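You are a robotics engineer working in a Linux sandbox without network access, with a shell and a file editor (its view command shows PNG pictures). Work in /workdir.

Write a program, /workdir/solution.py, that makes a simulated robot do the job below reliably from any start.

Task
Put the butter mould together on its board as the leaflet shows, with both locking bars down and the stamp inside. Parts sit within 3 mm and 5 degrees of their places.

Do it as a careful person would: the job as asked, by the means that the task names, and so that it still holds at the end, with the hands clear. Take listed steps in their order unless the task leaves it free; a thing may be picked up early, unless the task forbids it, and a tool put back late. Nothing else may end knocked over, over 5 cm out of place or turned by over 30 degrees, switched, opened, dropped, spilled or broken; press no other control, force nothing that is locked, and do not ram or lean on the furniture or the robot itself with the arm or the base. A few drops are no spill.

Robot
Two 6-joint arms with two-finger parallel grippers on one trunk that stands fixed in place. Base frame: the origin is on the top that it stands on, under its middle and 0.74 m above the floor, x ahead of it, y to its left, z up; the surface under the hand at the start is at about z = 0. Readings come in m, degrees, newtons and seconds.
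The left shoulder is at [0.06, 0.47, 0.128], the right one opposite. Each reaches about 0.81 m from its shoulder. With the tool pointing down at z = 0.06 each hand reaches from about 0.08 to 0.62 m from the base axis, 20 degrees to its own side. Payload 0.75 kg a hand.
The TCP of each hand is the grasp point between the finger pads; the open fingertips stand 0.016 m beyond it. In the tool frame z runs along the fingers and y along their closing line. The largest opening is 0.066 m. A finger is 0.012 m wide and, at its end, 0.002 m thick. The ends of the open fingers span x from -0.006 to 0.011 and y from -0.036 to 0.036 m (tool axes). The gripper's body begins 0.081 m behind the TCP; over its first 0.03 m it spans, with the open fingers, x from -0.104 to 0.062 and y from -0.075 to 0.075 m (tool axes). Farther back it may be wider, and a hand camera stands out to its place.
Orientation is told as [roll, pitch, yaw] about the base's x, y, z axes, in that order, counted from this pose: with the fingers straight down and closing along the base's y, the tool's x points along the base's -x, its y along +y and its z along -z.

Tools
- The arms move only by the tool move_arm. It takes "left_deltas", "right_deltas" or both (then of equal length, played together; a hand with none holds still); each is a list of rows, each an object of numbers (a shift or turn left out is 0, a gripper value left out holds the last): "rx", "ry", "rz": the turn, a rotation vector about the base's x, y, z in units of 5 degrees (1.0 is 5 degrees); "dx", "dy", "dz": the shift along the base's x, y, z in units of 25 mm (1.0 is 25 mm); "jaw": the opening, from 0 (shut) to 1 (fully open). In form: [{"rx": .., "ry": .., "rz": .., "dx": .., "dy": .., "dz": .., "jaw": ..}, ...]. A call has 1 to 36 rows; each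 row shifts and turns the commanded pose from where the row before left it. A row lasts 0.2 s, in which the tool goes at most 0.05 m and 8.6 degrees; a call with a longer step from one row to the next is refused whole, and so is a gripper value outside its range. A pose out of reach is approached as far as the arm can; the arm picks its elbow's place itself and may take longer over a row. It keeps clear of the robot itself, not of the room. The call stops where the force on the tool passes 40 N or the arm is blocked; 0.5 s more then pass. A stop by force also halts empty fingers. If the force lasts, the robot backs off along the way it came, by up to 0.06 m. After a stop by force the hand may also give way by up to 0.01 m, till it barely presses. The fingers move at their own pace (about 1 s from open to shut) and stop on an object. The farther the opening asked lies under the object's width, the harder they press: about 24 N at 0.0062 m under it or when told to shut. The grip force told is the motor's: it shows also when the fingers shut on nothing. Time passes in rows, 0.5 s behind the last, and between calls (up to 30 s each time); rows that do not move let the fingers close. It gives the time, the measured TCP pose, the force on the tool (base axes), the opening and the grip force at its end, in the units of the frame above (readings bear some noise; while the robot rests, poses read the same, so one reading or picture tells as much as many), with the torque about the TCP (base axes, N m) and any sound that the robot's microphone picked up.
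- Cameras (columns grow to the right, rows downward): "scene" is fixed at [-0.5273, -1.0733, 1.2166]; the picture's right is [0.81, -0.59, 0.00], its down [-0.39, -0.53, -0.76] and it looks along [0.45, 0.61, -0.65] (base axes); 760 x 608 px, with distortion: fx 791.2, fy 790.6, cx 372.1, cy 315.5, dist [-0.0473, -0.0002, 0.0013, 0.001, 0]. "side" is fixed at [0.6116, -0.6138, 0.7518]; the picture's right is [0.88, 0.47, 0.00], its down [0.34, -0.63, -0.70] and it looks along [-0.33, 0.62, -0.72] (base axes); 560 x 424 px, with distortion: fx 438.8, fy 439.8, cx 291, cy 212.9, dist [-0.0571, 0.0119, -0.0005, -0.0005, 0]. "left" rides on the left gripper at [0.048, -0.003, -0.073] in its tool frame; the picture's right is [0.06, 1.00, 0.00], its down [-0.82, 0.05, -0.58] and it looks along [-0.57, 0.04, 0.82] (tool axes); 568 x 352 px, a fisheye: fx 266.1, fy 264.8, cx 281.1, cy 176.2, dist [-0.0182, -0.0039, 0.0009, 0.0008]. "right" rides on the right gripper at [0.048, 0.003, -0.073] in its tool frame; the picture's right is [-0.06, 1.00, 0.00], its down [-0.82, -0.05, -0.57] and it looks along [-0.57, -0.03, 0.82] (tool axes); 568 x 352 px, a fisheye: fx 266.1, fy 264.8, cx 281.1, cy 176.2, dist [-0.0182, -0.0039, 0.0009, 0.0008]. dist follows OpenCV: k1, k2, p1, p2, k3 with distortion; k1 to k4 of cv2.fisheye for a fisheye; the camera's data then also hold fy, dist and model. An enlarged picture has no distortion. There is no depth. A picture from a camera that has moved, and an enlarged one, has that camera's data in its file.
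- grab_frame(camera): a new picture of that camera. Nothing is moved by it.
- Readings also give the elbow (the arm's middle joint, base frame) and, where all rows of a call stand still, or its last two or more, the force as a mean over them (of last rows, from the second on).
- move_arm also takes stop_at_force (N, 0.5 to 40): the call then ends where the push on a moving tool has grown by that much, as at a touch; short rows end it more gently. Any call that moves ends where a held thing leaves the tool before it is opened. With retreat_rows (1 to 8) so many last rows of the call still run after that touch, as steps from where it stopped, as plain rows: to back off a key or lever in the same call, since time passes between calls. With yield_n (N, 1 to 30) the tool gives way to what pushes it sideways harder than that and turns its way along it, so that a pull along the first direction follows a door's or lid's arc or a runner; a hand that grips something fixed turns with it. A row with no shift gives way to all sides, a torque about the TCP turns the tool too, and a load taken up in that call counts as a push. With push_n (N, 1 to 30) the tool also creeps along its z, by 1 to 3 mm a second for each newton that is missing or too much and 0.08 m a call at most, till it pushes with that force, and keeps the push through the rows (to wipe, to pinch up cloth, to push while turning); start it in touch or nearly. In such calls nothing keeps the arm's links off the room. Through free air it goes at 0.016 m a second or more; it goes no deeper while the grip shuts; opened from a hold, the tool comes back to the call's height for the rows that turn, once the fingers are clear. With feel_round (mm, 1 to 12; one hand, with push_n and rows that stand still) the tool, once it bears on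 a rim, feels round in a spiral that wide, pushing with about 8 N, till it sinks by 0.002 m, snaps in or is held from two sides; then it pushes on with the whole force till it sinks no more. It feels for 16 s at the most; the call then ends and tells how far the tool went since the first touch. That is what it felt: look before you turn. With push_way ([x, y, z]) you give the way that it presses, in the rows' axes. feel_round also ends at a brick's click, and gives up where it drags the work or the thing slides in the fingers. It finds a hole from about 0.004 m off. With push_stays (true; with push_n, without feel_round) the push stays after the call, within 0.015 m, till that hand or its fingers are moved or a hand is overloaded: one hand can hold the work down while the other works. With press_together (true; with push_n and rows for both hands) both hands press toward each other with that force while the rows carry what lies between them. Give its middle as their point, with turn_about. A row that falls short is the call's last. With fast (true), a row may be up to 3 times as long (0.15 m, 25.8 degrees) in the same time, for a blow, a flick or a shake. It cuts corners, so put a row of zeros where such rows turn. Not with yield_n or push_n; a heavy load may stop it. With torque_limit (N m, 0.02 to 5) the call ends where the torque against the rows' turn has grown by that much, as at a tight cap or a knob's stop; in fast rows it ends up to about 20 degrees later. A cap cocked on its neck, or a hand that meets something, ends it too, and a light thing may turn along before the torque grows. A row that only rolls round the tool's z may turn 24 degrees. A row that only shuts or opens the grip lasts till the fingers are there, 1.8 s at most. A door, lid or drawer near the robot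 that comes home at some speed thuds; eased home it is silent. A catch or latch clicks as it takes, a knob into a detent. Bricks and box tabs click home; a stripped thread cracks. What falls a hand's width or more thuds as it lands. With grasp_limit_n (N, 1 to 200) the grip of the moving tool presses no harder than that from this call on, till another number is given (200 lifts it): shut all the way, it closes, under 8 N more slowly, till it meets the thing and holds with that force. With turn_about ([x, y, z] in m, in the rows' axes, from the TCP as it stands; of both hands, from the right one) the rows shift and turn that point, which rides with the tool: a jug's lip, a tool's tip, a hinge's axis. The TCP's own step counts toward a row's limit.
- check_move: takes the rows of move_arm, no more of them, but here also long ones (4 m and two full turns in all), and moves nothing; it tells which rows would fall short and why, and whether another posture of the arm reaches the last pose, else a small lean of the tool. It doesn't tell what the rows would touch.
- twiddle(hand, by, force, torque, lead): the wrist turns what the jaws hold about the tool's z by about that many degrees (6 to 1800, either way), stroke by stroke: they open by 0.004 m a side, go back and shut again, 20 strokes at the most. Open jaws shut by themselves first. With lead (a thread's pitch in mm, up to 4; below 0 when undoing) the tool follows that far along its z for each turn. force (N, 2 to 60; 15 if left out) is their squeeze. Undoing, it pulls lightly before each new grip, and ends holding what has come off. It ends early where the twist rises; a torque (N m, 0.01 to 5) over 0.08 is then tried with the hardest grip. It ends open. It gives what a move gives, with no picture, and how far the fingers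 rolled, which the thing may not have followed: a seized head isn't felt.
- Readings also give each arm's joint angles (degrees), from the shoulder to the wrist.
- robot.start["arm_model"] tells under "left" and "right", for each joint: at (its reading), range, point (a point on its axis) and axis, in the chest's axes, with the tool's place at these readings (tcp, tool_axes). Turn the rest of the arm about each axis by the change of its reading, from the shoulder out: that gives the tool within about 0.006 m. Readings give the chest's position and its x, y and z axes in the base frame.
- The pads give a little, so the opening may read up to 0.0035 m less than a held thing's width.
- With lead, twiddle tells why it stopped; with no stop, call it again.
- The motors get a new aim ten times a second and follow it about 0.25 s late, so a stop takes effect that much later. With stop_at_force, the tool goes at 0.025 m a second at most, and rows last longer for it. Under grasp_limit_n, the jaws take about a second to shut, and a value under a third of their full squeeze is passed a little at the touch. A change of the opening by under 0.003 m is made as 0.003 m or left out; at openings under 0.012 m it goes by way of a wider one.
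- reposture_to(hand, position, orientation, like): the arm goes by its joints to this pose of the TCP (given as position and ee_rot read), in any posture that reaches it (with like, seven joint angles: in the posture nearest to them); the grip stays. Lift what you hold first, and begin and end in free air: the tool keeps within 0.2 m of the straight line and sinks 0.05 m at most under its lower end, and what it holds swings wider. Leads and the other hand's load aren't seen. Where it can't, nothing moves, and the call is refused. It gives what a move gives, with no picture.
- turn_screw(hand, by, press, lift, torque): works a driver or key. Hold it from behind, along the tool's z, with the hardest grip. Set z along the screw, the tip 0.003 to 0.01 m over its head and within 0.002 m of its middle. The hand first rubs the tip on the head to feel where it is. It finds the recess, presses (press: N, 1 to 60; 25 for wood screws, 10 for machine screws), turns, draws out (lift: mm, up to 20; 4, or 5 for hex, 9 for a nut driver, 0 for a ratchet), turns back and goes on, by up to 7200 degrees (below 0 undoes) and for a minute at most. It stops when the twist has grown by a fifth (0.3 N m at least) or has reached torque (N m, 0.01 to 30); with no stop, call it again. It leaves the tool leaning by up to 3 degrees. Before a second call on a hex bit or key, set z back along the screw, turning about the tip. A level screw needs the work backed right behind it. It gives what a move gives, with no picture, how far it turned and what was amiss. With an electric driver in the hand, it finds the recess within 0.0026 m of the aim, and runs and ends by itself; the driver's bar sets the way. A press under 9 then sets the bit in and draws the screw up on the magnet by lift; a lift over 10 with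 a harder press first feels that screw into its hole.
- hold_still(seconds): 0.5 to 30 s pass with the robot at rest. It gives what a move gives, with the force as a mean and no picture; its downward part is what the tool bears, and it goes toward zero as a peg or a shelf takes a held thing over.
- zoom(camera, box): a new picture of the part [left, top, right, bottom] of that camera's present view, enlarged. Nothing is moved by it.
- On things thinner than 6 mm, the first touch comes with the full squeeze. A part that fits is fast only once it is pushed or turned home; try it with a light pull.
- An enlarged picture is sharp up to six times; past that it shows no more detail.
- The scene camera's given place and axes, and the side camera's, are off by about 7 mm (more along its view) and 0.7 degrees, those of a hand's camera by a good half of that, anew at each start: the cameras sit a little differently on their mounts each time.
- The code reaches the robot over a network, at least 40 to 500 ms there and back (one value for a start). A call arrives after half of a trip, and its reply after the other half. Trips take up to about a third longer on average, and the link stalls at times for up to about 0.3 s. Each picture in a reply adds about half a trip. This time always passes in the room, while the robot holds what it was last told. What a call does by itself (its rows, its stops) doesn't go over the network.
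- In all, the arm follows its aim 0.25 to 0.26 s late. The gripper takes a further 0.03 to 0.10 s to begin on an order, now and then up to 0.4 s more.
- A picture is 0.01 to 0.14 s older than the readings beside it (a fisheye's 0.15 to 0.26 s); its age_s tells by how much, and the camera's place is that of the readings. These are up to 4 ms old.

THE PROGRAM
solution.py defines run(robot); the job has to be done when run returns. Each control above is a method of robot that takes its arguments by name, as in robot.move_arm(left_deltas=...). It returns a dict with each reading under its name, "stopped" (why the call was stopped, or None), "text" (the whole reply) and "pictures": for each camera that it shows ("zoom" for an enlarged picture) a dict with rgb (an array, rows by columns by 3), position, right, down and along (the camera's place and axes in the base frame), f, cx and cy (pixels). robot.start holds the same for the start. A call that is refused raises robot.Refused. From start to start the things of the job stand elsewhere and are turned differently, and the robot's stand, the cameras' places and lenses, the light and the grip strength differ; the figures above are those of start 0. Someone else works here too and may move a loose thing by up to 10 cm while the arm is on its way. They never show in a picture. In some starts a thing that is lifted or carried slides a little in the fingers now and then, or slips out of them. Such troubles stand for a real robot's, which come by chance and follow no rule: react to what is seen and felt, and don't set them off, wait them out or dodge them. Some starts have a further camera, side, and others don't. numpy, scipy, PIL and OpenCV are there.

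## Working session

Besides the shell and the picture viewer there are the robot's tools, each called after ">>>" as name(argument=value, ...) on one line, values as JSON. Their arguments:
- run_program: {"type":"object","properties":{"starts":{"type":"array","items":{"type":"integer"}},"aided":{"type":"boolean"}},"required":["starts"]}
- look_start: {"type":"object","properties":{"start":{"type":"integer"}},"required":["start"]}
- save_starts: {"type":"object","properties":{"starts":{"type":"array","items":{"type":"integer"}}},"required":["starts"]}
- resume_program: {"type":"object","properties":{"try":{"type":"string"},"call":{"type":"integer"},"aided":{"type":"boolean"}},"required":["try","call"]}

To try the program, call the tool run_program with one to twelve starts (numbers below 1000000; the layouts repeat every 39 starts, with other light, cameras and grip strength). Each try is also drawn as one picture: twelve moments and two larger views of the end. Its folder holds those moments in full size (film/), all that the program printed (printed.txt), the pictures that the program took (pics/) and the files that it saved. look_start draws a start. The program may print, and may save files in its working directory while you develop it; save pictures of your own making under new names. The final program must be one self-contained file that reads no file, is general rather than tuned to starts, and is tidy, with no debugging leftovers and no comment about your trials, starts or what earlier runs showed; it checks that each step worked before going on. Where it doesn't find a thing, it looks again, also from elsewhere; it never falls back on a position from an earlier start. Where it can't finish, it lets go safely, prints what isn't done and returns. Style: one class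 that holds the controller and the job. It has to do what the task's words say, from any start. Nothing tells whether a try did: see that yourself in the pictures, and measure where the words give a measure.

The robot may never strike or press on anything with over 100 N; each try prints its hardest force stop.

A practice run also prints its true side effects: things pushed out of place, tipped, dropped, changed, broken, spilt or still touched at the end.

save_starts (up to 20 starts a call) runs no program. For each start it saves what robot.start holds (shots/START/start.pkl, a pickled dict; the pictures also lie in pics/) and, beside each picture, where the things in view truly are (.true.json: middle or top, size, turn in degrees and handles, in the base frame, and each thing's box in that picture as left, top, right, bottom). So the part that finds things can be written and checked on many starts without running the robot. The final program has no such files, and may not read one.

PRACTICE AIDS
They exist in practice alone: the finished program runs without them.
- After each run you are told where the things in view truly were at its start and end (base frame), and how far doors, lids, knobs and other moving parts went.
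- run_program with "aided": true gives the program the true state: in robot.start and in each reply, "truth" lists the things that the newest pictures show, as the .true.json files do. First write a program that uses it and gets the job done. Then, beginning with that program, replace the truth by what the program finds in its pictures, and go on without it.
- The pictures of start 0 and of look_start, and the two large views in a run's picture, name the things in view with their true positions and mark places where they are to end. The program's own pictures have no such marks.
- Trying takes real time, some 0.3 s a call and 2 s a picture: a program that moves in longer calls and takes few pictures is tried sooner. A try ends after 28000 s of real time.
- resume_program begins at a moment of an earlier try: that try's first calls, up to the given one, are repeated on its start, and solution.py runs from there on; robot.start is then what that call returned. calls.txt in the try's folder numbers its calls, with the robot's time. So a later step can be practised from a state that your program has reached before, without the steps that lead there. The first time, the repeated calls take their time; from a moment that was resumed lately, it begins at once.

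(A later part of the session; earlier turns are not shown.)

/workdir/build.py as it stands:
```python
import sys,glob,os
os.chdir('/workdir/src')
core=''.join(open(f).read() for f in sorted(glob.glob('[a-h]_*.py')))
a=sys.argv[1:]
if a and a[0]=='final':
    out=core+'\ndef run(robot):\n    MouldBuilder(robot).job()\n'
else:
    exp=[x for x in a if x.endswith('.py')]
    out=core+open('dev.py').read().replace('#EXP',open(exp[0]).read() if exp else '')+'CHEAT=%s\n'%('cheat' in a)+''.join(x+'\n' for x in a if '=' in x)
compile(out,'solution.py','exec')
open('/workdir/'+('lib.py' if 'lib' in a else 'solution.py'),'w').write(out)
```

```bash
cd /workdir; cat src/a_head.py src/b_init.py src/d_motion.py
```

```text
"""Puts the butter mould together: sides, ends, locking bars and stamp, in the leaflet's order.

The parts are found and followed by fitting their edges to the pictures. The same fit tells where
each hand truly is, so the arms' readings only have to bridge the short way between two looks.
A pose is a 4 x 4 matrix. A part's origin is the middle of its bottom, x its length, y its thickness.
"""
import itertools
import re
from types import SimpleNamespace

import cv2
import numpy as np
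from scipy.spatial.transform import Rotation

MM = 0.001
DEG = np.pi / 180
DOWN = np.diag([-1.0, 1.0, -1.0, 1.0])

# Size (length, thickness, height) and cut-outs (x, y and z ranges) of the parts, in mm.
SHAPES = {
    "board": ((250, 130, 22), [((-105.6, 105.6), (s * 29.4, s * 46.6), (14, 22)) for s in (-1, 1)]),
    "side": ((210, 16, 60), [cut for s in (-1, 1) for cut in (
        ((s * 49.4, s * 62.6), (3, 8), (0, 60)), ((s * 74.4, s * 91.6), (-8, 8), (52, 60)))]),
    "end": ((69, 12, 52), []),
    "bar": ((128, 16, 28), [((s * 29.4, s * 46.6), (-8, 8), (0, 10)) for s in (-1, 1)]),
    "stamp": ((97, 58, 14), []),
}
STAMP_HANDLE = [(13, 14, 20), (9, 20, 62), (16, 62, 84)]  # radius, from and to, in mm
BEVEL, KNOB_BEVEL = 0.8 * MM, 6 * MM
# Places on the board, in the leaflet's order: x, y, z in mm and the turn in degrees.
PLACES = {
    "side": [(0, -38, 14, 0), (0, 38, 14, 180)],
    "end": [(-56, 0, 22, 90), (56, 0, 22, 90)],
    "bar": [(-83, 0, 56, 90), (83, 0, 56, 90)],
    "stamp": [(0, 0, 22, 0)],
}
# Height of the grip on the part and its width there, in mm.
GRIP_HEIGHT = {"side": 41, "end": 38, "bar": 25, "stamp": 73}
GRIP_WIDTH = {"side": 16, "end": 12, "bar": 16, "stamp": 32}
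# The way into a place: height and shift toward the leading end in mm, and tilt in degrees. One end
# enters first with room to spare and is then brought up to its wall, which lines up the other end.
ENTRIES = {
    "side": [(14, -1.8, 2.2), (9.5, -1.8, 2.2), (7, 1.0, 2.2), (4, 1.0, 1.8), (0, 0, 0)],
    "end": [(58.5, -1.4, 7), (53.5, -1.4, 7), (50, 1.3, 7), (45, 1.3, 7), (36, 0, 0), (0, 0, 0)],
    "bar": [(17, 1.0, 6), (15, 1.0, 6), (12, -1.0, 6), (9.5, 0.8, 5), (7.5, 0.8, 5), (4.5, -0.8, 4), (0, 0, 0)],
    "stamp": [(58, -1.2, 7), (53, -1.2, 7), (50.5, 1.0, 7), (45, 1.0, 6), (36, 0, 0), (0, 0, 0)],
}
# The roll about its length, in degrees, at which a fallen part lies on the table.
FALLEN = {"side": 90, "end": 90, "bar": 90, "stamp": 101.5}
JAMMED = 11.5 * DEG  # the lean at which a side wedges in its slot
# Sideways shifts, in mm, by which a part that rests on a rim feels for the opening.
SEARCH = (0, 0, 0, 0.9, 0.9, -0.9, -0.9, 1.7, 1.7, -1.7, -1.7)

SETBACKS = 30  # so often the robot looks again and goes on, before it gives up

TABLE_COLOUR = (0.8, 1.0, 0.795)  # red, green and blue under white light
LEAFLET_LEAN = 30 * DEG
LEAFLET_FOOT = (420 * MM, 193 * MM)
# The map of the table on which things are searched for.
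CELL = 4 * MM
MAP_X, MAP_Y = np.arange(-0.5, 0.85, CELL), np.arange(-0.7, 0.7, CELL)

FULL_OPENING = 66 * MM
FINGERTIP = 16 * MM  # how far the fingers reach beyond the TCP
TRAVEL_HEIGHT = 115 * MM
APPROACH = 25 * MM  # how far behind the close look at a part the hand takes its first one
UPPER_ARM, FOREARM, HAND = 0.306, 0.300, 0.200
REACH = 0.594  # from shoulder to wrist, with the elbow still well bent
STRAIGHT_ELBOW = 11  # the elbow's reading, in degrees, with the arm straight
BASE_RADIUS, BASE_HEIGHT = 0.132, 0.073  # the room round an arm's foot that the robot keeps the fingers out of
# How far, either way, a joint's command can move before friction lets the joint follow.
PLAY = np.array([0.18, 0.5, 0.25, 0.1, 0.05, 0.35]) * DEG
STIFFNESS = 1.4 / MM  # N for each m by which the command lies beyond a touch
# Boxes (low and high corner, in mm) round the hand's body, in the tool frame.
HAND_BOXES = [((-30, -75, -111), (30, 75, -78)), ((-125, -25, -150), (-30, 25, -85)),
              ((30, -25, -105), (72, 25, -60)), ((-14, -45, -78), (20, 45, -38)), ((-30, -35, -230), (30, 35, -111))]
# Outline of a finger: x, the distance outward from its pad, and z, in mm.
FINGER_OUTLINE = [(10.8, 16.6, -15), (6, 1.1, 16), (6, 0, 16), (-4, 0, 16), (-9.5, 0, -35)]
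# Parts of a hand camera's picture to enlarge, as shares of its width and height.
WIDE, NEAR = (0, 0, 1, 1), (0.176, 0, 0.824, 0.5)
# How far, in pixels, the rounds of a fit look for an edge.
WIDE_SPANS = (14, 10, 7, 5, 3, 2)
# The rounds of a search for a part in any pose: the blur in mm, and how many poses go on.
HUNT = ((10, 1000), (7, 400), (5, 150), (3, 50), (1.5, 20))


class Record(SimpleNamespace):
    """Named fields; two records are the same only if they are one object."""
    __eq__, __ne__, __hash__ = object.__eq__, object.__ne__, object.__hash__


def pose(xyz=(0, 0, 0), turn=(0, 0, 0)):
    """The pose with this shift and rotation vector; for many turns, as many poses."""
    T = np.tile(np.eye(4), np.shape(turn)[:-1] + (1, 1))
    T[..., :3, :3] = Rotation.from_rotvec(turn).as_matrix()
    T[..., :3, 3] = xyz
    return T


def upright(x, y, z, yaw):
    return pose((x, y, z), (0, 0, yaw))


def yaw_of(T):
    return np.arctan2(T[1, 0], T[0, 0])


def inv(T):
    out = np.eye(4)
    out[:3, :3] = T[:3, :3].T
    out[:3, 3] = -T[:3, :3].T @ T[:3, 3]
    return out


def carry(T, points):
    return points @ T[:3, :3].T + T[:3, 3]


def carry_each(poses, points):
    poses = np.array(poses)
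    return points @ poses[:, :3, :3].transpose(0, 2, 1) + poses[:, None, :3, 3]


def gap(A, B):
    """Shift and turn from pose A to pose B, in the axes of A."""
    D = inv(A) @ B
    return np.r_[D[:3, 3], Rotation.from_matrix(D[:3, :3]).as_rotvec()]


def twist(A, B):
    """Shift and turn from pose A to pose B, in the base's axes."""
    return np.r_[B[:3, 3] - A[:3, 3], Rotation.from_matrix(B[:3, :3] @ A[:3, :3].T).as_rotvec()]


def twisted(T, move):
    out = pose(turn=move[3:]) @ T
    out[:3, 3] = T[:3, 3] + move[:3]
    return out


def raised(T, height):
    return pose((0, 0, height)) @ T


def tilt_of(T, axis=2):
    """How far one of the pose's axes is off the vertical, whichever way it points."""
    return np.arccos(min(abs(T[2, axis]), 1))


def off_down(T):
    """How far the pose's z is from pointing straight down."""
    return np.arccos(np.clip(-T[2, 2], -1, 1))


def withdrawn(T, grip, distance):
    """The tool at a distance from its grip on a part: above an upright part, else backward along the fingers."""
    return raised(T @ grip, distance) if T[2, 2] > 0.99 else T @ grip @ pose((0, 0, -distance))


def spread(shift, turn):
    """Six numbers in m and radians from shifts in mm and turns in degrees."""
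    return np.r_[np.broadcast_to(shift, 3) * MM, np.broadcast_to(turn, 3) * DEG]


def unit(v):
    return v / (np.linalg.norm(v, axis=-1, keepdims=True) + 1e-12)


def lattice(*axes):
    return np.stack(np.meshgrid(*axes, indexing="ij"), -1).reshape(-1, len(axes))


def finger_points(width=16 * MM):
    """Points on the outside of the fingers as they come down round a thing of this width."""
    return np.array([(x, s * (y + width / MM / 2), z)
                     for x in (-6, 8) for s in (-1, 1) for y, z in ((7, 16), (20, -12))]) * MM


def box_points(low, high, step):
    return lattice(*[np.linspace(a, b, int(np.ceil((b - a) / step)) + 1) for a, b in zip(low, high)])


def without(things, others):
    return [thing for thing in things if thing not in others]


def share_of(mask, region):
    return (mask & region).sum() / max(region.sum(), 1)


def sample(image, uv, outside=0.0):
    """The picture's values at the pixels uv, of any shape."""
    flat = uv.reshape(-1, 2).astype(np.float32)
    padded = np.resize(flat, (len(flat) // 1024 + 1, 1024, 2))
    values = cv2.remap(image, padded, None, cv2.INTER_LINEAR, borderValue=outside)
    return values.reshape((-1,) + image.shape[2:])[:len(flat)].reshape(uv.shape[:-1] + image.shape[2:])


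def camera_pose(picture):
    u, _, vt = np.linalg.svd(np.array([picture["right"], picture["down"], picture["along"]]).T)
    T = pose(picture["position"])
    T[:3, :3] = u @ vt
    return T


MAST = pose((0.012, 0, 0.05), (0, -16 * DEG, 0))  # the robot's own pole, along z


class MouldBuilder:
    def __init__(self, robot):
        self.robot = robot
        self.models = {kind: self.build_model(kind) for kind in SHAPES}
        self.hand_points = np.vstack([box_points(low, high, 30) for low, high in HAND_BOXES]) * MM
        self.board = Record(kind="board", T=np.eye(4), seat=None)
        self.lost = [self.board] + [Record(kind=kind, T=None, seat=None) for kind in PLACES for _ in PLACES[kind]]
        self.parts, self.leaflet, self.wall = [], None, None
        self.table = np.ones((len(MAP_X), len(MAP_Y)), np.float32)
        self.random = np.random.default_rng(0)
        self.fixed = [self.new_eye(name) for name in ("scene", "side") if name in robot.start["pictures"]]
        self.arms = [self.new_arm(name) for name in ("left", "right")]
        self.take_readings(robot.start)

    def new_eye(self, name):
        """A camera, with the gains that take out its colour cast."""
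        first = self.robot.start["pictures"][name]
        rgb = cv2.GaussianBlur(first["rgb"].astype(np.float32), (0, 0), 1.5)
        r, g, b = cv2.split(rgb)
        table = (g > 50) & (g > 1.03 * r) & (2 * g > 1.15 * (r + b))
        gains = TABLE_COLOUR / np.median(rgb[table] / g[table, None], axis=0) if table.sum() > 500 else np.ones(3)
        return Record(name=name, T=camera_pose(first), first=first, gains=gains, doubt=spread(8, 0.8))

    def new_arm(self, name):
        start = self.robot.start
        read = self.read_pose(start, name)
        shoulder = np.add(start["chest position"], start["arm_model"][name]["point"][1])
        eye = self.new_eye(name)
        return Record(name=name, shoulder=shoulder, read=read, eye=eye, mount=inv(read) @ eye.T, bias=np.zeros(12),
                      slack=np.zeros(6), last_look=None, mishaps=[], held=None, grip=None, hold=None, taken_from=None)

    # ---- The arms ----

    @staticmethod
    def read_pose(reply, name):
        T = pose(reply[name + "_position"])
        T[:3, :3] = Rotation.from_euler("xyz", reply[name + "_ee_rot"], degrees=True).as_matrix()
        return T @ DOWN

    def take_readings(self, reply):
        for arm in self.arms:
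            arm.read = self.read_pose(reply, arm.name)
            arm.opening = reply[arm.name + "_grip_width"]
            arm.force = np.array(reply[arm.name + "_wrist_force"])
            arm.joints = np.array(reply[arm.name + "_joint angles"])
            self.update(arm)

    def update(self, arm):
        """Works out from the reading where the tool, its camera and the held part truly are."""
        arm.tool = twisted(arm.read, self.bias_slopes(arm, arm.read) @ arm.bias)
        arm.eye.T, arm.eye.doubt = arm.tool @ arm.mount, spread(8, 3)
        if arm.last_look is not None:
            way = twist(arm.last_look, arm.read)
            way = min(np.linalg.norm(way[:3]) + 0.1 * np.linalg.norm(way[3:]), 0.4)
            arm.eye.doubt = spread(0.5 + 10 * way, 0.15 + 2.5 * way)
        if arm.held:
            arm.held.T = arm.tool @ arm.grip

    @staticmethod
    def linkage(arm, T):
        """The arm's posture, elbow up, with the tool at the pose T."""
        wrist = T[:3, 3] - HAND * T[:3, 2]
        out = wrist - arm.shoulder
        span, radial, up = np.linalg.norm(out), unit(out * [1, 1, 0]), np.array([0, 0, 1.0])
        cosine = (UPPER_ARM ** 2 + span ** 2 - FOREARM ** 2) / (2 * UPPER_ARM * span)
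        rise = np.arcsin(out[2] / span) + np.arccos(min(1, cosine))
        elbow = arm.shoulder + UPPER_ARM * (np.cos(rise) * radial + np.sin(rise) * up)
        forearm, hinge = unit(wrist - elbow), np.array([-radial[1], radial[0], 0])
        pitch = unit(np.cross(forearm, T[:3, 2]))
        return Record(
            span=span, bend=np.arccos(forearm @ T[:3, 2]), roll=np.arctan2(-pitch @ T[:3, 0], pitch @ T[:3, 1]),
            elbow=elbow, wrist=wrist, axes=np.array([up, hinge, hinge, forearm, pitch, T[:3, 2]]),
            pivots=np.array([arm.shoulder, arm.shoulder, elbow, wrist, wrist, wrist]))

    def bias_slopes(self, arm, T):
        """How the tool is displaced by errors of the six joints, of its own set, and of the arm's place."""
        link = self.linkage(arm, T)
        slopes = np.zeros((6, 12))
        slopes[:, :6] = np.c_[np.cross(link.axes, T[:3, 3] - link.pivots), link.axes].T
        slopes[3:, 6:9], slopes[:3, 9:] = T[:3, :3], np.eye(3)
        return slopes

    def learn_bias(self, arm, tool):
        """Takes in that the tool was seen at this pose."""
        slopes = self.bias_slopes(arm, arm.read)
        weights = np.r_[[0.5 * DEG] * 3, [1 * DEG] * 3, [0.4 * DEG] * 3, [8 * MM] * 3] ** 2
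        miss = twist(arm.read, tool) - slopes @ arm.bias
        arm.bias = arm.bias + weights * (slopes.T @ np.linalg.solve(slopes * weights @ slopes.T, miss))
        arm.last_look = arm.read
        self.update(arm)

    def reading_for(self, arm, tool, rounds=3):
        read = tool
        for _ in range(rounds):
            read = twisted(tool, -self.bias_slopes(arm, read) @ arm.bias)
        return read

    def within_reach(self, arm, tool, reach=REACH + 5 * MM):
        """The pose, drawn in toward the shoulder as far as it takes to keep the wrist within this reach."""
        wrist = self.linkage(arm, self.reading_for(arm, tool, 1)).wrist - arm.shoulder
        excess = np.hypot(*wrist[:2]) - np.sqrt(reach ** 2 - wrist[2] ** 2)
        return pose(-excess * unit(wrist * [1, 1, 0])) @ tool if excess > 0 else tool

    def joint_moves(self, arm, move):
        return np.linalg.solve(self.bias_slopes(arm, arm.read)[:, :6], move)

    @staticmethod
    def rows_for(moves):
        return [dict(zip(("dx", "dy", "dz", "rx", "ry", "rz"), map(float, move / spread(25, 5)))) for move in moves]

    def send(self, arm, moves, opening=None, **manner):
        """Plays the moves, one row each, lets the arm come to rest, and keeps track of the joints' play."""
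        rows, before = self.rows_for([*moves, *np.zeros((2, 6))]), arm.read
        if opening is not None:
            rows[0]["jaw"] = float(np.clip(opening / FULL_OPENING, 0, 1))
        for at in range(0, len(rows), 36):
            reply = self.robot.move_arm(**{arm.name + "_deltas": rows[at:at + 36]}, **manner)
            self.take_readings(reply)
            if arm.held and arm.opening < arm.hold.width - 5 * MM:
                self.lose(arm)
            if reply["stopped"]:
                raise LookupError(reply["stopped"])
        asked = self.joint_moves(arm, moves[-1])
        moved = asked if len(moves) > 1 else self.joint_moves(arm, twist(before, arm.read))
        unspent = np.clip(arm.slack + asked - moved, -PLAY, PLAY)
        arm.slack = np.where(np.abs(moved) > 0.15 * DEG, np.sign(moved) * PLAY, unspent)

    def lose(self, arm):
        part, arm.held = arm.held, None
        self.forget(part)
        raise LookupError(f"the {part.kind} slipped out of the fingers")

    def take_up(self, arm, move):
        """What has to be added to a move to take up the play of the joints that it turns."""
        joints = self.joint_moves(arm, move)
        share = np.clip(np.abs(joints) / (0.08 * DEG) - 0.3, 0, 1)
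        return self.bias_slopes(arm, arm.read)[:, :6] @ (share * (np.sign(joints) * PLAY - arm.slack))

    def nudge(self, arm, move, opening=None):
        self.send(arm, [move + self.take_up(arm, move)], opening)

    def follow(self, arm, tools, opening=None, pace=15 * MM):
        """Leads the tool through the poses, by at most pace in a row."""
        moves, last = [], arm.read
        for tool in tools:
            read = self.reading_for(arm, self.within_reach(arm, tool))
            move, last = twist(last, read), read
            count = int(max(np.linalg.norm(move[:3]) / pace, np.linalg.norm(move[3:]) / (8.4 * DEG))) + 1
            moves += [move / count] * count
        self.send(arm, [self.take_up(arm, moves[0])] + moves, opening)

    def set_fingers(self, arm, opening):
        self.send(arm, [np.zeros(6)], opening)

    def settle(self, arm, tool, within, opening=None):
        """Brings the soft arm to a pose nearby, to within the given shifts and turns if it can."""
        if opening or (np.abs(twist(arm.tool, tool)) > within).any():
            self.follow(arm, [tool], opening)
        for _ in range(4):
            miss = twist(arm.tool, self.within_reach(arm, tool))
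            if (np.abs(miss) < within).all() or np.abs(miss[:3]).max() > 20 * MM or np.abs(miss[3:]).max() > 5 * DEG:
                break
            self.nudge(arm, miss * np.where(np.abs(miss) < within / 2, 0, 0.8))
        return bool((np.abs(twist(arm.tool, tool)) < 3 * within).all())

    # ---- Keeping clear ----

    def obstacles(self, *except_for):
        """Boxes (way into their frame, low corner, high corner) round all that the arm must not touch."""
        boxes = [(inv(part.T), *box) for part in without(self.parts, except_for) for box in self.models[part.kind].hull]
        boxes += [(inv(upright(0, 0, 0, turn)), np.array([-0.044, -0.044, 0]), np.array([0.044, 0.044, 0.085]))
                  for turn in (0, np.pi / 4)]
        boxes.append((inv(MAST), np.array([-0.03, -0.025, 0]), np.array([0.03, 0.025, 0.7])))
        for other in self.arms:
            boxes.append((pose(-other.shoulder), np.array([-0.065, -0.065, -0.13]), np.array([0.065, 0.065, 0.05])))
            boxes.append((pose(-other.shoulder), np.array([-0.21, -0.1, -0.13]), np.array([0.1, 0.1, -0.09])))
        if self.leaflet is not None:
            front = self.leaflet @ pose(turn=(0, LEAFLET_LEAN, 0))
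            boxes.append((inv(front), np.array([0, -0.215, 0]), np.array([0.06, 0.215, 0.31])))
            boxes.append((inv(self.leaflet), np.array([0.15, -0.215, 0]), np.array([0.2, 0.215, 0.265])))
            boxes.append((inv(self.wall), np.array([0, -1, 0]), np.array([0.3, 1, 1])))
        return boxes

    @staticmethod
    def clearance(poses, boxes, points):
        """For each pose, how near the points that it carries come to a box."""
        points = carry_each(poses, points)
        nearest = np.full(len(poses), np.inf)
        for back, low, high in boxes:
            inside = carry(back, points)
            beyond = np.maximum(low - inside, inside - high)
            distance = np.linalg.norm(np.maximum(beyond, 0), axis=2) + np.minimum(beyond.max(2), 0)
            nearest = np.minimum(nearest, distance.min(1))
        return nearest

    def hand_clearance(self, tools, boxes, load=None):
        """For each pose of the tool, how near the hand comes to the table, or it or its load to a box."""
        points = self.hand_points if load is None else np.r_[self.hand_points, load]
        heights = [carry(tool, self.hand_points)[:, 2].min() for tool in tools]
        return np.minimum(self.clearance(tools, boxes, points), heights)

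    @staticmethod
    def crowding(clearance):
        return (np.maximum(25 * MM - clearance, 0) / (12 * MM)) ** 2 + 20 * (clearance < 4 * MM)

    def strain(self, arm, tool):
        """How awkward a pose is for the arm, counting the mishaps that it had there; over 100 out of reach."""
        link = self.linkage(arm, self.reading_for(arm, tool, 1))
        roll = max(abs(link.roll), abs(self.to_polar(arm, tool)[3]))
        off_mast = np.hypot(*carry(inv(MAST), np.linspace(link.elbow, link.wrist, 12))[:, :2].T).min()
        x, y, z = (carry(tool, finger_points()) - arm.shoulder * [1, 1, 0]).T
        off_base = np.maximum(np.hypot(x, y) - BASE_RADIUS, z - BASE_HEIGHT).min()
        lengths = [0.17 - link.span, link.span - REACH, 0.07 - off_mast, -0.01 - off_base]
        angles = [20 * DEG - link.bend, link.bend - 121 * DEG, roll - 166 * DEG, off_down(tool) - 75 * DEG]
        beyond = max(max(lengths) / (10 * MM), max(angles) / (5 * DEG))
        if beyond > 0:
            return 100 + 20 * beyond
        mishaps = sum((np.abs(twist(tool, other)) < spread((25, 25, 100), 12)).all() for other in arm.mishaps)
        tight = np.maximum([(link.span - 0.55) / 0.02, (0.11 - off_mast) / 0.015, (0.012 - off_base) / 0.005], 0)
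        return tight @ tight + (roll / (160 * DEG)) ** 6 + 8 * mishaps

    @staticmethod
    def to_polar(arm, tool):
        """Bearing and distance from the shoulder, height, the hand's roll, and its lean in two ways."""
        out = tool[:3, 3] - arm.shoulder
        bearing, level = np.arctan2(out[1], out[0]), tool @ DOWN
        lean_x, lean_y, yaw = Rotation.from_matrix(level[:3, :3]).as_euler("xyz")
        roll = (yaw - bearing + np.pi) % (2 * np.pi) - np.pi
        return np.array([bearing, np.hypot(*out[:2]), tool[2, 3], roll, lean_x, lean_y])

    @staticmethod
    def from_polar(arm, polar):
        bearing, distance, height, roll, lean_x, lean_y = polar
        tool = pose(arm.shoulder * [1, 1, 0] + [distance * np.cos(bearing), distance * np.sin(bearing), height])
        tool[:3, :3] = Rotation.from_euler("xyz", [lean_x, lean_y, bearing + roll]).as_matrix()
        return tool @ DOWN

    def route(self, arm, goal, reach):
        """A way to the goal over the parts: straight on, or drawn in toward the shoulder, and bent till it is clear."""
        load = carry(arm.grip, self.models[arm.held.kind].body) if arm.held else finger_points()
        height = TRAVEL_HEIGHT - min((np.r_[load, self.hand_points] @ T[2, :3]).min() for T in (arm.tool, goal))
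        start, end, boxes = self.to_polar(arm, arm.tool), self.to_polar(arm, goal), self.obstacles(arm.held)
        step = np.array([4 * DEG, 35 * MM, 30 * MM, 8 * DEG, 6 * DEG, 6 * DEG])

        def way_by(corners):
            corners[:, 2] = np.clip(corners[:, 2], height, 0.36)
            stops = np.vstack([start, corners, end])
            polars = [polar for a, b in zip(stops, stops[1:])
                      for polar in np.linspace(a, b, int(np.ceil(np.abs((b - a) / step).max())) + 1)[1:]]
            tools = [self.within_reach(arm, self.from_polar(arm, polar), reach - 10 * MM) for polar in polars[:-1]]
            tools.append(self.within_reach(arm, goal, reach))
            costs = self.crowding(self.hand_clearance(tools, boxes, load) - 8 * MM)
            costs += [self.strain(arm, tool) / 5 for tool in tools]
            clear = all(cost < 1 or tool[2, 3] < height - 5 * MM for cost, tool in zip(costs, tools))
            return Record(corners=corners, tools=tools, cost=costs.sum() + 0.1 * len(tools), clear=clear)

        def drawn_in(aside, distance, early, late):
            corners = np.array([start, start, end, end])
            corners[:2, 0] += aside * DEG
            corners[1:3, 1] = distance
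            corners[1:3, 3:] = start[3:] + np.outer((early, late), end[3:] - start[3:])
            return corners

        def bent(corners):
            corners, (first, last) = corners.copy(), np.sort(self.random.integers(0, 4, 2))
            bend = self.random.normal(size=6) * (self.random.random(6) < 0.3)
            corners[first:last + 1] += bend * step * [2, 2, 1.5, 6, 2, 2]
            return corners

        best = way_by(np.linspace(start, end, 4))
        for plan in [*lattice((0, -8, 8), (0.28, 0.36), (0, 1), (1, 0))] + [None] * 120:
            if not best.clear:
                other = way_by(bent(best.corners) if plan is None else drawn_in(*plan))
                best = min(best, other, key=lambda way: way.cost)
        return best.tools

    def travel(self, arm, goal, opening=None):
        """Goes to the goal by a way in which the robot finds no hindrance."""
        for reach in REACH - np.array([1, 9, 17, 25]) * MM:
            tools = self.route(arm, goal, reach)
            checked = tools[::-(len(tools) // 36 + 1)][::-1]
            reads = [arm.read] + [self.reading_for(arm, tool) for tool in checked]
            reply = self.robot.check_move(**{arm.name + "_deltas": self.rows_for(map(twist, reads, reads[1:]))})
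            hindrance = re.search(r"\(row (\d+): ", reply["text"])
            if hindrance:
                arm.mishaps.append(checked[int(hindrance[1]) - 1])
                continue
            self.follow(arm, tools, opening, pace=45 * MM)
            if (np.abs(twist(arm.tool, tools[-1])) < spread((35, 35, 55), 8)).all():
                return
            break
        arm.mishaps.append(goal)
        raise LookupError(f"the {arm.name} arm finds no way")

    def bend_elbow(self, arm):
        """Brings an arm that has gone straight, or past that, back to a bent elbow and a little higher."""
        read = self.reading_for(arm, self.within_reach(arm, raised(arm.tool, 0.05), REACH - 20 * MM))
        self.take_readings(self.robot.reposture_to(
            hand=arm.name, position=read[:3, 3].tolist(), like=(arm.joints + [0, -20, 0, 40, 0, 0, 0]).tolist(),
            orientation=Rotation.from_matrix((read @ DOWN)[:3, :3]).as_euler("xyz", degrees=True).tolist()))

    def park(self, arm):
        goal = self.from_polar(arm, [np.sign(arm.shoulder[1]) * 5 * DEG, 0.26, 0.24, 0, 0, 0])
        if np.linalg.norm(twist(arm.tool, goal)[:3]) > 0.05:
            self.travel(arm, goal)
```

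```bash
cd /workdir; cat src/dev_exp14.py 2>/dev/null || find . -name 'dev_exp14.py'; cat src/h_act.py
```

```text
def job(self):
    arm=self.arms[1]
    self.take_readings(self.robot.hold_still(seconds=0.5))
    def show(tag): self.P(tag,arm.joints,np.round(arm.read[:3,3],3),self.robot.last['t'],self.robot.last['stopped'])
    def rep(tag,tool,like=None):
        read=self.reading_for(arm,tool); k={} if like is None else dict(like=list(map(float,like)))
        try: self.take_readings(self.robot.reposture_to(hand=arm.name,position=read[:3,3].tolist(),orientation=Rotation.from_matrix((read@DOWN)[:3,:3]).as_euler("xyz",degrees=True).tolist(),**k))
        except self.robot.Refused as e: self.P('refused',e)
        show(tag+' to %s'%np.round(read[:3,3],3))
    show('start'); T=arm.tool
    for name in VARIANTS:
        if arm.joints[3]>17: break
        if name=='nolike': rep(name,self.within_reach(arm,raised(T,.05),.574))
        if name=='in10': rep(name,self.within_reach(arm,T,.50),arm.joints+[0,-35,0,70,0,-35,0])
        if name=='in20': rep(name,self.within_reach(arm,T,.42),arm.joints+[0,-45,0,90,0,-45,0])
        if name=='park': rep(name,self.from_polar(arm,[np.sign(arm.shoulder[1])*5*DEG,.26,.24,0,0,0]),[0,0,0,90,0,90,0])
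        if name=='here': rep(name,arm.tool)
        if name in('out','flip','in'):
            out=unit(self.linkage(arm,arm.read).wrist-arm.shoulder); down=unit(out*out[2]-[0,0,1])
            move={'out':[out*.02],'flip':[down*.045-out*.004,-out*.03],'in':[-out*.03]}[name]
            self.take_readings(self.robot.move_arm(right_deltas=self.rows_for([np.r_[m,0,0,0] for m in move]))); show(name)
            self.P(re.findall(r'\(row.*',self.robot.last['text']))
        if name=='mirror': rep(name,raised(arm.tool,.0),arm.joints+[0,-10,0,20,0,-10,0])
        if name=='m600': rep(name,self.within_reach(arm,raised(arm.tool,.01),.6),arm.joints+[0,-14,0,26,0,-12,0])
        if name=='m594': rep(name,self.within_reach(arm,raised(arm.tool,.01),.594),arm.joints+[0,-16,0,32,0,-16,0])
        if name=='high':
            bearing,_,_,roll=self.to_polar(arm,arm.tool)[:4]
            rep(name,self.within_reach(arm,self.from_polar(arm,[bearing,.6,.33,roll,0,0]),.594))
Dev.job=job
    # ---- Taking and setting ----

    def confirm(self, arm, part, zooms, fixed=False):
        """Looks at a part from the hand, and makes sure that it is where it was thought to be."""
        edges = self.look(arm, part.T[:3, 3], zooms, fixed)
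        if self.support(edges, part) < 0.6:
            if part is not arm.held:
                self.forget(part)
            raise LookupError(f"the {part.kind} is not where it was")
        return edges

    def check_way_round(self, part, edges):
        """Makes sure that the part's grooves and notches are on the sides on which they were thought to be."""
        fits, poses, others = [], self.flips(part.kind, part.T), without(self.parts, [part])
        for T in poses:
            turned = Record(kind=part.kind, T=T)
            seen = [self.visible_edges(e.view, turned, others + [turned]) for e in edges if e.part is part]
            support = self.support([self.match_edges(e, 2.5) for e in seen if len(e.point)], turned)
            fits.append(support - 0.05 * (T[2, 2] < -0.7))
        if max(fits) > fits[0] + 0.03:
            part.T = poses[np.argmax(fits)]
            raise LookupError(f"the {part.kind} is the other way round")

    def grasp(self, arm, part, hold):
        arrived = self.settle(arm, part.T @ hold.T, spread((1.2, 1.2, 2), 1))
        if arrived:
            self.set_fingers(arm, 0)
        if not arrived or abs(arm.opening - hold.width + 1 * MM) > 3 * MM:
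            raise LookupError(f"the fingers missed the {part.kind}")

    def pick(self, arm, part, hold):
        self.travel(arm, withdrawn(part.T, hold.T, hold.depth + APPROACH), hold.width + 30 * MM)
        self.confirm(arm, part, (WIDE, NEAR))
        self.settle(arm, withdrawn(part.T, hold.T, hold.depth), spread((3, 3, 5), 1.5), hold.width + 15 * MM)
        edges = self.confirm(arm, part, (NEAR,))
        if part.kind in ("side", "bar"):
            self.check_way_round(part, edges)
        if not hold.seats:
            self.settle(arm, withdrawn(part.T, hold.T, hold.depth - 6 * MM), spread((1, 1, 3), 1))
            self.confirm(arm, part, (NEAR, WIDE))
        try:
            self.grasp(arm, part, hold)
        except LookupError:
            arm.mishaps.append(arm.tool)
            self.forget(part)
            raise
        arm.held, arm.hold, arm.grip, arm.taken_from = part, hold, inv(arm.tool) @ part.T, part.T
        self.follow(arm, [raised(arm.tool, 0.04)])
        self.confirm(arm, part, (NEAR, WIDE))

    def unload(self, arm):
        """Takes back the push with which the hand bears on something."""
        self.send(arm, [np.r_[0, 0, np.clip(arm.force[2] / STIFFNESS, 0, 12 * MM), 0, 0, 0]])

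    def release(self, arm, seat):
        """Takes the load off the part, opens the fingers a little and draws them off it."""
        self.unload(arm)
        part, arm.held = arm.held, None
        part.seat, part.T = seat, self.squared(part.kind, part.T) if seat is None else part.T
        self.set_fingers(arm, arm.hold.width + (10 if part.kind == "bar" and seat is not None else 18) * MM)
        self.follow(arm, [withdrawn(part.T, inv(part.T) @ arm.tool, distance) for distance in (0.015, 0.05)])

    def true_seat(self, part, seat):
        """The seat's pose, moved with the grooves and notches of the sides as these really stand."""
        sides = self.seated("side")
        if part.kind == "side":
            return self.board.T @ seat
        nominal = np.array([[seat[0, 3], side.seat[1, 3], 70 * MM] for side in sides])
        actual = np.array([carry(inv(self.board.T) @ side.T @ inv(side.seat), point)
                           for side, point in zip(sides, nominal)])
        shift, line = (actual - nominal).mean(0), actual[1] - actual[0]
        moved = pose(seat[:3, 3] + shift * [1, 1, 0], (0, 0, -line[0] / line[1]))
        return self.board.T @ moved @ pose(-seat[:3, 3]) @ seat

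    def steer(self, arm, goal, sink, gain, turns=(1, 1, 1)):
        """One step that sinks the held part and corrects its place and its turn toward the goal."""
        T = arm.held.T
        miss = twist(T, goal)
        turn = gap(T, goal)[3:]
        turn = T[:3, :3] @ (np.sign(turn) * np.clip(0.8 * (np.abs(turn) - 0.25 * DEG), 0, 2.5 * DEG) * turns)
        shift = np.r_[np.clip(gain * miss[:2], -4 * MM, 4 * MM), -sink]
        self.nudge(arm, np.r_[shift + np.cross(turn, arm.tool[:3, 3] - T[:3, 3]), turn])

    def work_in(self, arm, seat, lead):
        """Lowers the held part along its entry, feeling sideways where it rests on a rim. Gives whether it got home."""
        part, stuck, baseline = arm.held, 0, []
        for height, shift, tilt in ENTRIES[part.kind]:
            level = 0
            for _ in range(24):
                frame = self.true_seat(part, seat) @ lead
                goal = frame @ pose((shift * MM, 0, height * MM), (0, tilt * DEG, 0)) @ inv(lead)
                miss = carry(inv(frame), part.T[:3, 3]) - [shift * MM, 0, height * MM]
                load = arm.force[2] - np.median(baseline or [arm.force[2]])
                if load < 3:
                    stuck, level = 0, level + (miss[2] < 0.9 * MM)
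                    if height and miss[2] < 0.9 * MM and (abs(miss[0]) < 0.8 * MM or level > 3):
                        break
                    arriving = height > 0 and miss[2] <= 2 * MM
                    sink = max(miss[2], 0) if arriving else np.clip(miss[2] - 4 * MM, 2 * MM, 6 * MM)
                    self.steer(arm, goal, sink, 0.6)
                    if len(baseline) < 3:
                        baseline.append(arm.force[2])
                elif height == 0 and miss[2] < 1.5 * MM:
                    return True
                elif stuck < len(SEARCH):
                    if stuck % 4 == 0 and self.support(self.look(arm, goal[:3, 3], (NEAR,)), self.board) < 0.5:
                        return False
                    goal = frame @ pose((0, SEARCH[stuck] * MM, 0)) @ inv(frame) @ goal
                    self.steer(arm, goal, np.clip((4.5 - load) / STIFFNESS, 0, 1 * MM), 1.0, (1, 0, 1))
                    stuck += 1
                else:
                    return False
            else:
                return False
        return False

    def insert(self, arm, seat):
        """Sets the held part into its place and lets go of it. Gives whether that worked."""
        part = arm.held
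        height, shift, tilt = ENTRIES[part.kind][0]
        lead = upright(0, 0, 0, 90 * DEG if part.kind == "stamp" else 0)
        if (inv(arm.grip) @ arm.mount)[:3, 3] @ lead[:3, 0] < 0:
            lead = lead @ upright(0, 0, 0, np.pi)

        def above(extra):
            start = lead @ pose((shift * MM, 0, height * MM + extra), (0, tilt * DEG, 0)) @ inv(lead)
            return self.true_seat(part, seat) @ start @ inv(arm.grip)

        self.travel(arm, above(0.03))
        self.confirm(arm, self.board, (NEAR, WIDE))
        for _ in range(5):
            self.settle(arm, above(0.011), spread((2, 2, 4), 1))
            edges = self.confirm(arm, self.board, (NEAR, WIDE), fixed=True)
            if self.wedged():
                break
            if self.support(edges, part) > 0.65 and self.work_in(arm, seat, lead):
                self.steer(arm, part.T, 2.5 * MM, 0)
                self.look(arm, part.T[:3, 3], (NEAR, WIDE))
                body = self.models[part.kind].body
                proud = (carry(inv(self.board.T @ seat) @ part.T, body) - body)[:, 2].max()
                if proud < (7 if part.kind == "stamp" else 3) * MM:
                    self.release(arm, seat)
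                    return True
            self.unload(arm)
            self.follow(arm, [raised(arm.tool, above(0.011)[2, 3] - arm.tool[2, 3])], pace=8 * MM)
        return False

    def set_down(self, arm, goal):
        """Sets the held part on the table, square to it."""
        self.travel(arm, raised(goal, 0.035) @ inv(arm.grip))
        for height in (0.018, 0.01):
            self.look(arm, arm.held.T[:3, 3], (NEAR, WIDE), fixed=True)
            self.settle(arm, raised(goal, height) @ inv(arm.grip), spread((5, 5, 4), 0.8))
        baseline = arm.force[2]
        for _ in range(14):
            self.steer(arm, goal, 2.5 * MM, 0)
            if arm.force[2] - baseline > (3.5 if arm.held.T[2, 3] - goal[2, 3] < 3 * MM else 8):
                break
        self.release(arm, None)

    def drag(self, arm, part, hold, goal):
        """Presses the shut fingertips on a part and draws it to the goal. As it may turn, it is then found anew."""
        self.travel(arm, withdrawn(part.T, hold.T, hold.depth + APPROACH), 0)
        self.confirm(arm, part, (NEAR, WIDE))
        self.settle(arm, withdrawn(part.T, hold.T, 5 * MM), spread(2, 2))
        self.send(arm, np.zeros((6, 6)), push_n=6)
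        count = int(np.linalg.norm(twist(part.T, goal)) / (7 * MM))
        self.send(arm, [twist(part.T, goal) / count] * count, push_n=6)
        self.follow(arm, [raised(arm.tool, 0.1)], 30 * MM)
        part.T = goal
        self.forget(part)
        self.survey()

    def straighten(self, side):
        """Closes the fingers loosely round a side that has wedged aslant, so that it stands up again."""
        seat = self.own_seat(side)
        options = self.pick_options(side, self.board.T @ seat)
        if not options:
            raise RuntimeError("no arm can straighten a side")
        _, arm, hold = options[0]
        self.park(*without(self.arms, [arm]))
        self.travel(arm, withdrawn(self.board.T @ seat, hold.T, hold.depth + APPROACH), hold.width + 30 * MM)
        for depth in (hold.depth, 0):
            self.confirm(arm, self.board, (NEAR, WIDE))
            self.settle(arm, withdrawn(self.board.T @ seat, hold.T, depth), spread((1.2, 1.2, 3), 1))
        for play in (1, 18):
            self.set_fingers(arm, hold.width + play * MM)
        self.follow(arm, [raised(arm.tool, 0.05)])
        self.confirm(arm, self.board, (NEAR, WIDE))
        if side in self.wedged():
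            arm.mishaps.append(self.board.T @ seat @ hold.T)
            raise LookupError("a side still stands aslant")

    def move_part(self, kind):
        part, arm, hold, goal, seat = self.plan(kind)
        self.park(*without(self.arms, [arm]))
        if hold.width == 0:
            return self.drag(arm, part, hold, goal)
        if arm.held is None:
            self.pick(arm, part, hold)
        if seat is None:
            self.set_down(arm, goal)
        elif not self.insert(arm, seat):
            arm.mishaps.append(goal @ hold.T)
            self.set_down(arm, self.squared(kind, arm.taken_from))
            raise LookupError(f"the {kind} did not go into its place")
        self.confirm(arm, part, (NEAR, WIDE))

    # ---- The job ----

    def draw_back(self):
        """Lifts the hands straight up and clear of the parts; an empty hand first lets go of what it may touch."""
        for arm in self.arms:
            if arm.tool[2, 3] < 0.15 and arm.held is None and arm.opening < 35 * MM:
                self.set_fingers(arm, max(arm.opening + 10 * MM, 26 * MM))
            if arm.joints[3] < STRAIGHT_ELBOW + 4:
                self.bend_elbow(arm)
            if arm.tool[2, 3] < 0.15:
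                heights = np.linspace(0, 0.17 - arm.tool[2, 3], 5)[1:]
                self.follow(arm, [raised(arm.tool, height) for height in heights], pace=10 * MM)

    def left_to_do(self):
        return [kind for kind in PLACES for part in self.parts + self.lost
                if part.kind == kind and (part.seat is None or part in self.lost)]

    def assemble(self):
        for _ in range(SETBACKS):
            try:
                self.draw_back()
                self.survey()
                while self.left_to_do():
                    if self.wedged() and not any(arm.held for arm in self.arms):
                        self.straighten(self.wedged()[0])
                    else:
                        self.move_part(self.left_to_do()[0])
                return
            except LookupError as setback:
                print(f"Looking again: {setback}.")
        raise RuntimeError("too many setbacks")

    def put_away(self, arm):
        """Puts back what the hand still holds and takes the arm out of the way."""
        for _ in range(3):
            try:
                self.draw_back()
                if arm.held:
                    self.set_down(arm, self.squared(arm.held.kind, arm.taken_from))
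                return self.park(arm)
            except (LookupError, self.robot.Refused) as trouble:
                print(f"While clearing away: {trouble}.")

    def job(self):
        try:
            for arm in self.arms:
                self.find_mount(arm)
            self.assemble()
            print("The mould is put together.")
        except (RuntimeError, self.robot.Refused) as trouble:
            print(f"Giving up: {trouble}. Not in place: {', '.join(self.left_to_do())}.")
        for arm in self.arms:
            self.put_away(arm)
```

>>> resume_program(try="039_start373", call=496)

```text
start 373: the program ran to its end; ended at 782 s after 5 calls; force stops 0; side effects: mould bar1 is still touched; picture: runs/044_start373/film.png
truly, at the start (base frame, m): mould board middle [0.253, 0.001, 0.011], turned -109.0 degrees; grooved mould side middle [0.2, 0.245, 0.03], turned 35.0 degrees; mould end middle [0.143, -0.176, 0.026], turned -104.0 degrees; notched locking bar middle [0.412, -0.114, 0.014], turned -6.0 degrees; grooved mould side middle [0.339, 0.306, 0.03], turned 87.0 degrees; mould end middle [0.261, -0.177, 0.026], turned -95.0 degrees; notched locking bar middle [0.275, -0.349, 0.014], turned 122.0 degrees; butter stamp middle [0.451, 0.279, 0.042], turned -134.0 degrees; mould leaflet middle [0.613, -0.057, 0.133], turned -93.0 degrees
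truly, at the end (base frame, m): mould board middle [0.253, 0.002, 0.011], turned -109.0 degrees; grooved mould side middle [0.217, 0.014, 0.044], turned -108.0 degrees; mould end middle [0.235, -0.051, 0.048], turned -109.0 degrees; notched locking bar middle [0.226, -0.078, 0.07], turned -109.0 degrees; grooved mould side middle [0.289, -0.011, 0.044], turned 71.0 degrees; mould end middle [0.27, 0.055, 0.048], turned -109.0 degrees; notched locking bar middle [0.348, -0.069, 0.286], turned 0.0 degrees; butter stamp middle [0.451, 0.279, 0.042], turned -134.0 degrees; mould leaflet middle [0.613, -0.057, 0.133], turned -93.0 degrees
```

```bash
cd /workdir; cat runs/044_start373/out.txt
```

```text
 497    2 start [ 51.6  54.3   0.   10.4  11.6  89.9 -32. ] [0.422 0.052 0.207] 773.800 None
 498    5 nolike to [0.383 0.001 0.256] [ 51.7  55.5   0.    2.1  11.8 103.  -30.6] [0.4   0.024 0.224] 775.600 None
 499    8 in20 to [ 0.288 -0.12   0.206] [ 51.7  55.5   0.    2.   11.8 103.  -30.6] [0.4   0.024 0.225] 777.800 None
 500   11 high to [ 0.316 -0.107  0.332] [ 55.3  44.9   0.    2.   -1.3 126.8 -33.5] [ 0.345 -0.065  0.305] 780.300 None
 501   12 high to [ 0.321 -0.11   0.332] [ 55.3  44.9   0.    2.   -1.3 126.8 -33.5] [ 0.345 -0.065  0.306] 781.400 None
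 501   12 END sim 781.400 robot wall 11.987
```

```bash
cd /workdir; python3 build.py dev_exp14.py "RESUME=('039_start373',496)" "VARIANTS=['high','m594','in10','park','flip','in']"; tail -3 solution.py; for r in 040 041 042 043; do echo == $r; grep -v -E 'look|step' runs/${r}_start373/out.txt | head -14 | cut -c1-220; done
```

```text
CHEAT=False
RESUME=('039_start373',496)
VARIANTS=['high','m594','in10','park','flip','in']
== 040
 497    2 BEND [ 51.6  54.3   0.   10.4  11.6  89.9 -32. ] [0.422 0.052 0.207]
 498    5 BENT [ 51.7  55.3   0.    2.1  11.8 103.6 -30.6] [0.398 0.022 0.227] 2] | right_position: [0.3981, 0.0224, 0.2266] | right_ee_rot: [-1.2, -21.9, 87.2] | right_wrist_force: [0.4, 0.7, -0.9] | right_torque: [0.02
 498   13 PLAN bar right lean 22>40 up [ 0.31 -0.05  0.95] [20.  0. 24.] from [0.399 0.023] to [0.188 0.188 0.   ] RELAY
 500   26 SAY Looking again: the right arm finds no way.
 500   26 BEND [ 92.6  63.2   0.    6.8 -34.2  87.   35.8] [0.142 0.177 0.162]
 501   28 BENT [ 92.6  63.4   0.    6.7 -34.5  96.1  32.2] [0.144 0.147 0.15 ]  | right_position: [0.1443, 0.1473, 0.1501] | right_ee_rot: [-21.3, -30.1, 58.1] | right_wrist_force: [-0.4, 12.8, 1.6] | right_torque: [0.07
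 512   54 SCAN sssllrrxxx lost [] bo(253,4,71) st(450,281,46) ba(168,142,-135 up[0.21 0.29 0.93])
 512   60 PLAN bar right lean 32>40 up [0.21 0.29 0.93] [20.  0. 24.] from [0.168 0.142] to [0.124 0.216 0.   ] RELAY
 514   75 SAY Looking again: the right arm finds no way.
 514   75 BEND [86.9 56.3  0.   4.9 -3.4 84.3  7.9] [0.108 0.187 0.225]
 515   77 BENT [86.9 55.   0.   4.8 -3.1 94.8  7.1] [0.105 0.153 0.223] 0.432] | right_position: [0.1049, 0.1533, 0.2226] | right_ee_rot: [0.4, -25.6, 78.7] | right_wrist_force: [1.1, 8.9, 2.7] | right_torque: [0.03, 0.0
 525  100 SCAN sssllrrxxx lost [] bo(252,5,71) st(450,281,46) ba(111,154,-98 up[ 0.29 -0.06  0.95])
 525  111 PLAN bar right lean 23>40 up [ 0.29 -0.06  0.95] [20.  0. 24.] from [0.111 0.154] to [0.416 0.112 0.   ] RELAY
 527  131   STOPPED stopped in row 16 (right hand): the arm was blocked; the commanded pose is now the measured one stopped in row 16 (right hand): the arm was blocked; the commanded pose is now the measured one
== 041
 497    2 start [ 51.6  54.3   0.   10.4  11.6  89.9 -32. ] [0.422 0.052 0.207] 773.800 None
 498    4 nolike to [0.383 0.001 0.256] [ 51.7  55.3   0.    2.1  12.  103.3 -30.8] [0.398 0.024 0.226] 775.600 None
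 499    6 in10 to [ 0.347 -0.044  0.206] [ 51.7  55.3   0.    2.   12.  103.3 -30.8] [0.399 0.024 0.227] 777.300 None
 500    8 in20 to [ 0.288 -0.12   0.206] [ 51.7  55.3   0.    2.   12.  103.3 -30.8] [0.399 0.023 0.228] 778.900 None
 501   11 park to [ 0.316 -0.496  0.242] [  1.3  46.    0.    0.8  -8.5 127.1  -1.7] [ 0.556 -0.482  0.302] 781.100 None
 501   11 END sim 781.100 robot wall 11.054
== 042
 497    2 start [ 51.6  54.3   0.   10.4  11.6  89.9 -32. ] [0.422 0.052 0.207] 773.800 None
 498    5 nolike to [0.383 0.001 0.256] [ 51.7  55.5   0.    2.1  11.8 103.  -30.6] [0.4   0.024 0.224] 775.600 None
 499    7 here to [0.4   0.024 0.224] [ 51.7  56.5   0.    2.   11.5 103.6 -30.5] [0.401 0.023 0.214] 777.300 None
 500      SHORT move_arm 1 rows: right hand out of reach, approached as far as the arm can: row 1 (row 1: the arm is stretched; short by 0.018 m and 0.0 degrees)
 500    8 out [ 51.7  55.5   0.    7.1  11.4 100.7 -31. ] [0.403 0.027 0.199] 778.400 None
 500    8 ['(row 1: the arm is stretched; short by 0.018 m and 0.0 degrees)']
 501    9 flip [ 51.6  60.9   0.    2.1  11.4 102.2 -31.3] [0.407 0.031 0.168] 779.800 None
 501    9 []
 502   11 here to [0.407 0.031 0.168] [ 51.6  62.1   0.    2.   11.2 102.7 -31.3] [0.407 0.029 0.156] 781.400 None
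 503      SHORT move_arm 1 rows: right hand out of reach, approached as far as the arm can: row 1 (row 1: the arm is stretched; short by 0.018 m and 0.0 degrees)
 503   12 out [ 51.6  60.9   0.    7.2  11.2  99.9 -31.6] [0.409 0.032 0.142] 782.500 None
 503   12 ['(row 1: the arm is stretched; short by 0.018 m and 0.0 degrees)']
 504   14 flip [ 51.6  66.4   0.    2.2  11.3 101.5 -31.8] [0.409 0.033 0.11 ] 783.900 None
 504   14 []
== 043
 497    3 start [ 51.6  54.3   0.   10.4  11.6  89.9 -32. ] [0.422 0.052 0.207] 773.800 None
 498    5 mirror to [0.422 0.052 0.207] [ 51.6  54.9   0.   10.9  11.5  89.9 -32. ] [0.422 0.052 0.196] 775.000 None
 499    7 m600 to [0.415 0.043 0.206] [ 51.6  59.    0.    2.2  11.4  96.5 -31.4] [0.417 0.044 0.194] 776.300 None
 500    8 mirror to [0.417 0.044 0.194] [ 51.6  60.    0.    3.6  11.3  96.1 -31.4] [0.418 0.045 0.176] 777.500 None
 501   10 m600 to [0.412 0.037 0.186] [ 51.6  60.5   0.    2.2  11.1  99.2 -31.2] [0.413 0.038 0.175] 779.100 None
 502   12 m594 to [0.404 0.025 0.185] [ 51.6  60.6   0.    2.1  11.1 102.6 -31.2] [0.407 0.028 0.171] 780.400 None
 502   12 END sim 780.400 robot wall 11.549
```

>>> resume_program(try="039_start373", call=496)

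```text
start 373: the program ran to its end; ended at 776 s after 2 calls; force stops 0; side effects: mould bar1 is still touched; picture: runs/045_start373/film.png
truly, at the start (base frame, m): mould board middle [0.253, 0.001, 0.011], turned -109.0 degrees; grooved mould side middle [0.2, 0.245, 0.03], turned 35.0 degrees; mould end middle [0.143, -0.176, 0.026], turned -104.0 degrees; notched locking bar middle [0.412, -0.114, 0.014], turned -6.0 degrees; grooved mould side middle [0.339, 0.306, 0.03], turned 87.0 degrees; mould end middle [0.261, -0.177, 0.026], turned -95.0 degrees; notched locking bar middle [0.275, -0.349, 0.014], turned 122.0 degrees; butter stamp middle [0.451, 0.279, 0.042], turned -134.0 degrees; mould leaflet middle [0.613, -0.057, 0.133], turned -93.0 degrees
truly, at the end (base frame, m): mould board middle [0.253, 0.002, 0.011], turned -109.0 degrees; grooved mould side middle [0.217, 0.014, 0.044], turned -108.0 degrees; mould end middle [0.235, -0.051, 0.048], turned -109.0 degrees; notched locking bar middle [0.226, -0.078, 0.07], turned -109.0 degrees; grooved mould side middle [0.289, -0.011, 0.044], turned 71.0 degrees; mould end middle [0.27, 0.055, 0.048], turned -109.0 degrees; notched locking bar middle [0.323, -0.109, 0.298], turned -4.0 degrees; butter stamp middle [0.451, 0.279, 0.042], turned -134.0 degrees; mould leaflet middle [0.613, -0.057, 0.133], turned -93.0 degrees
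```

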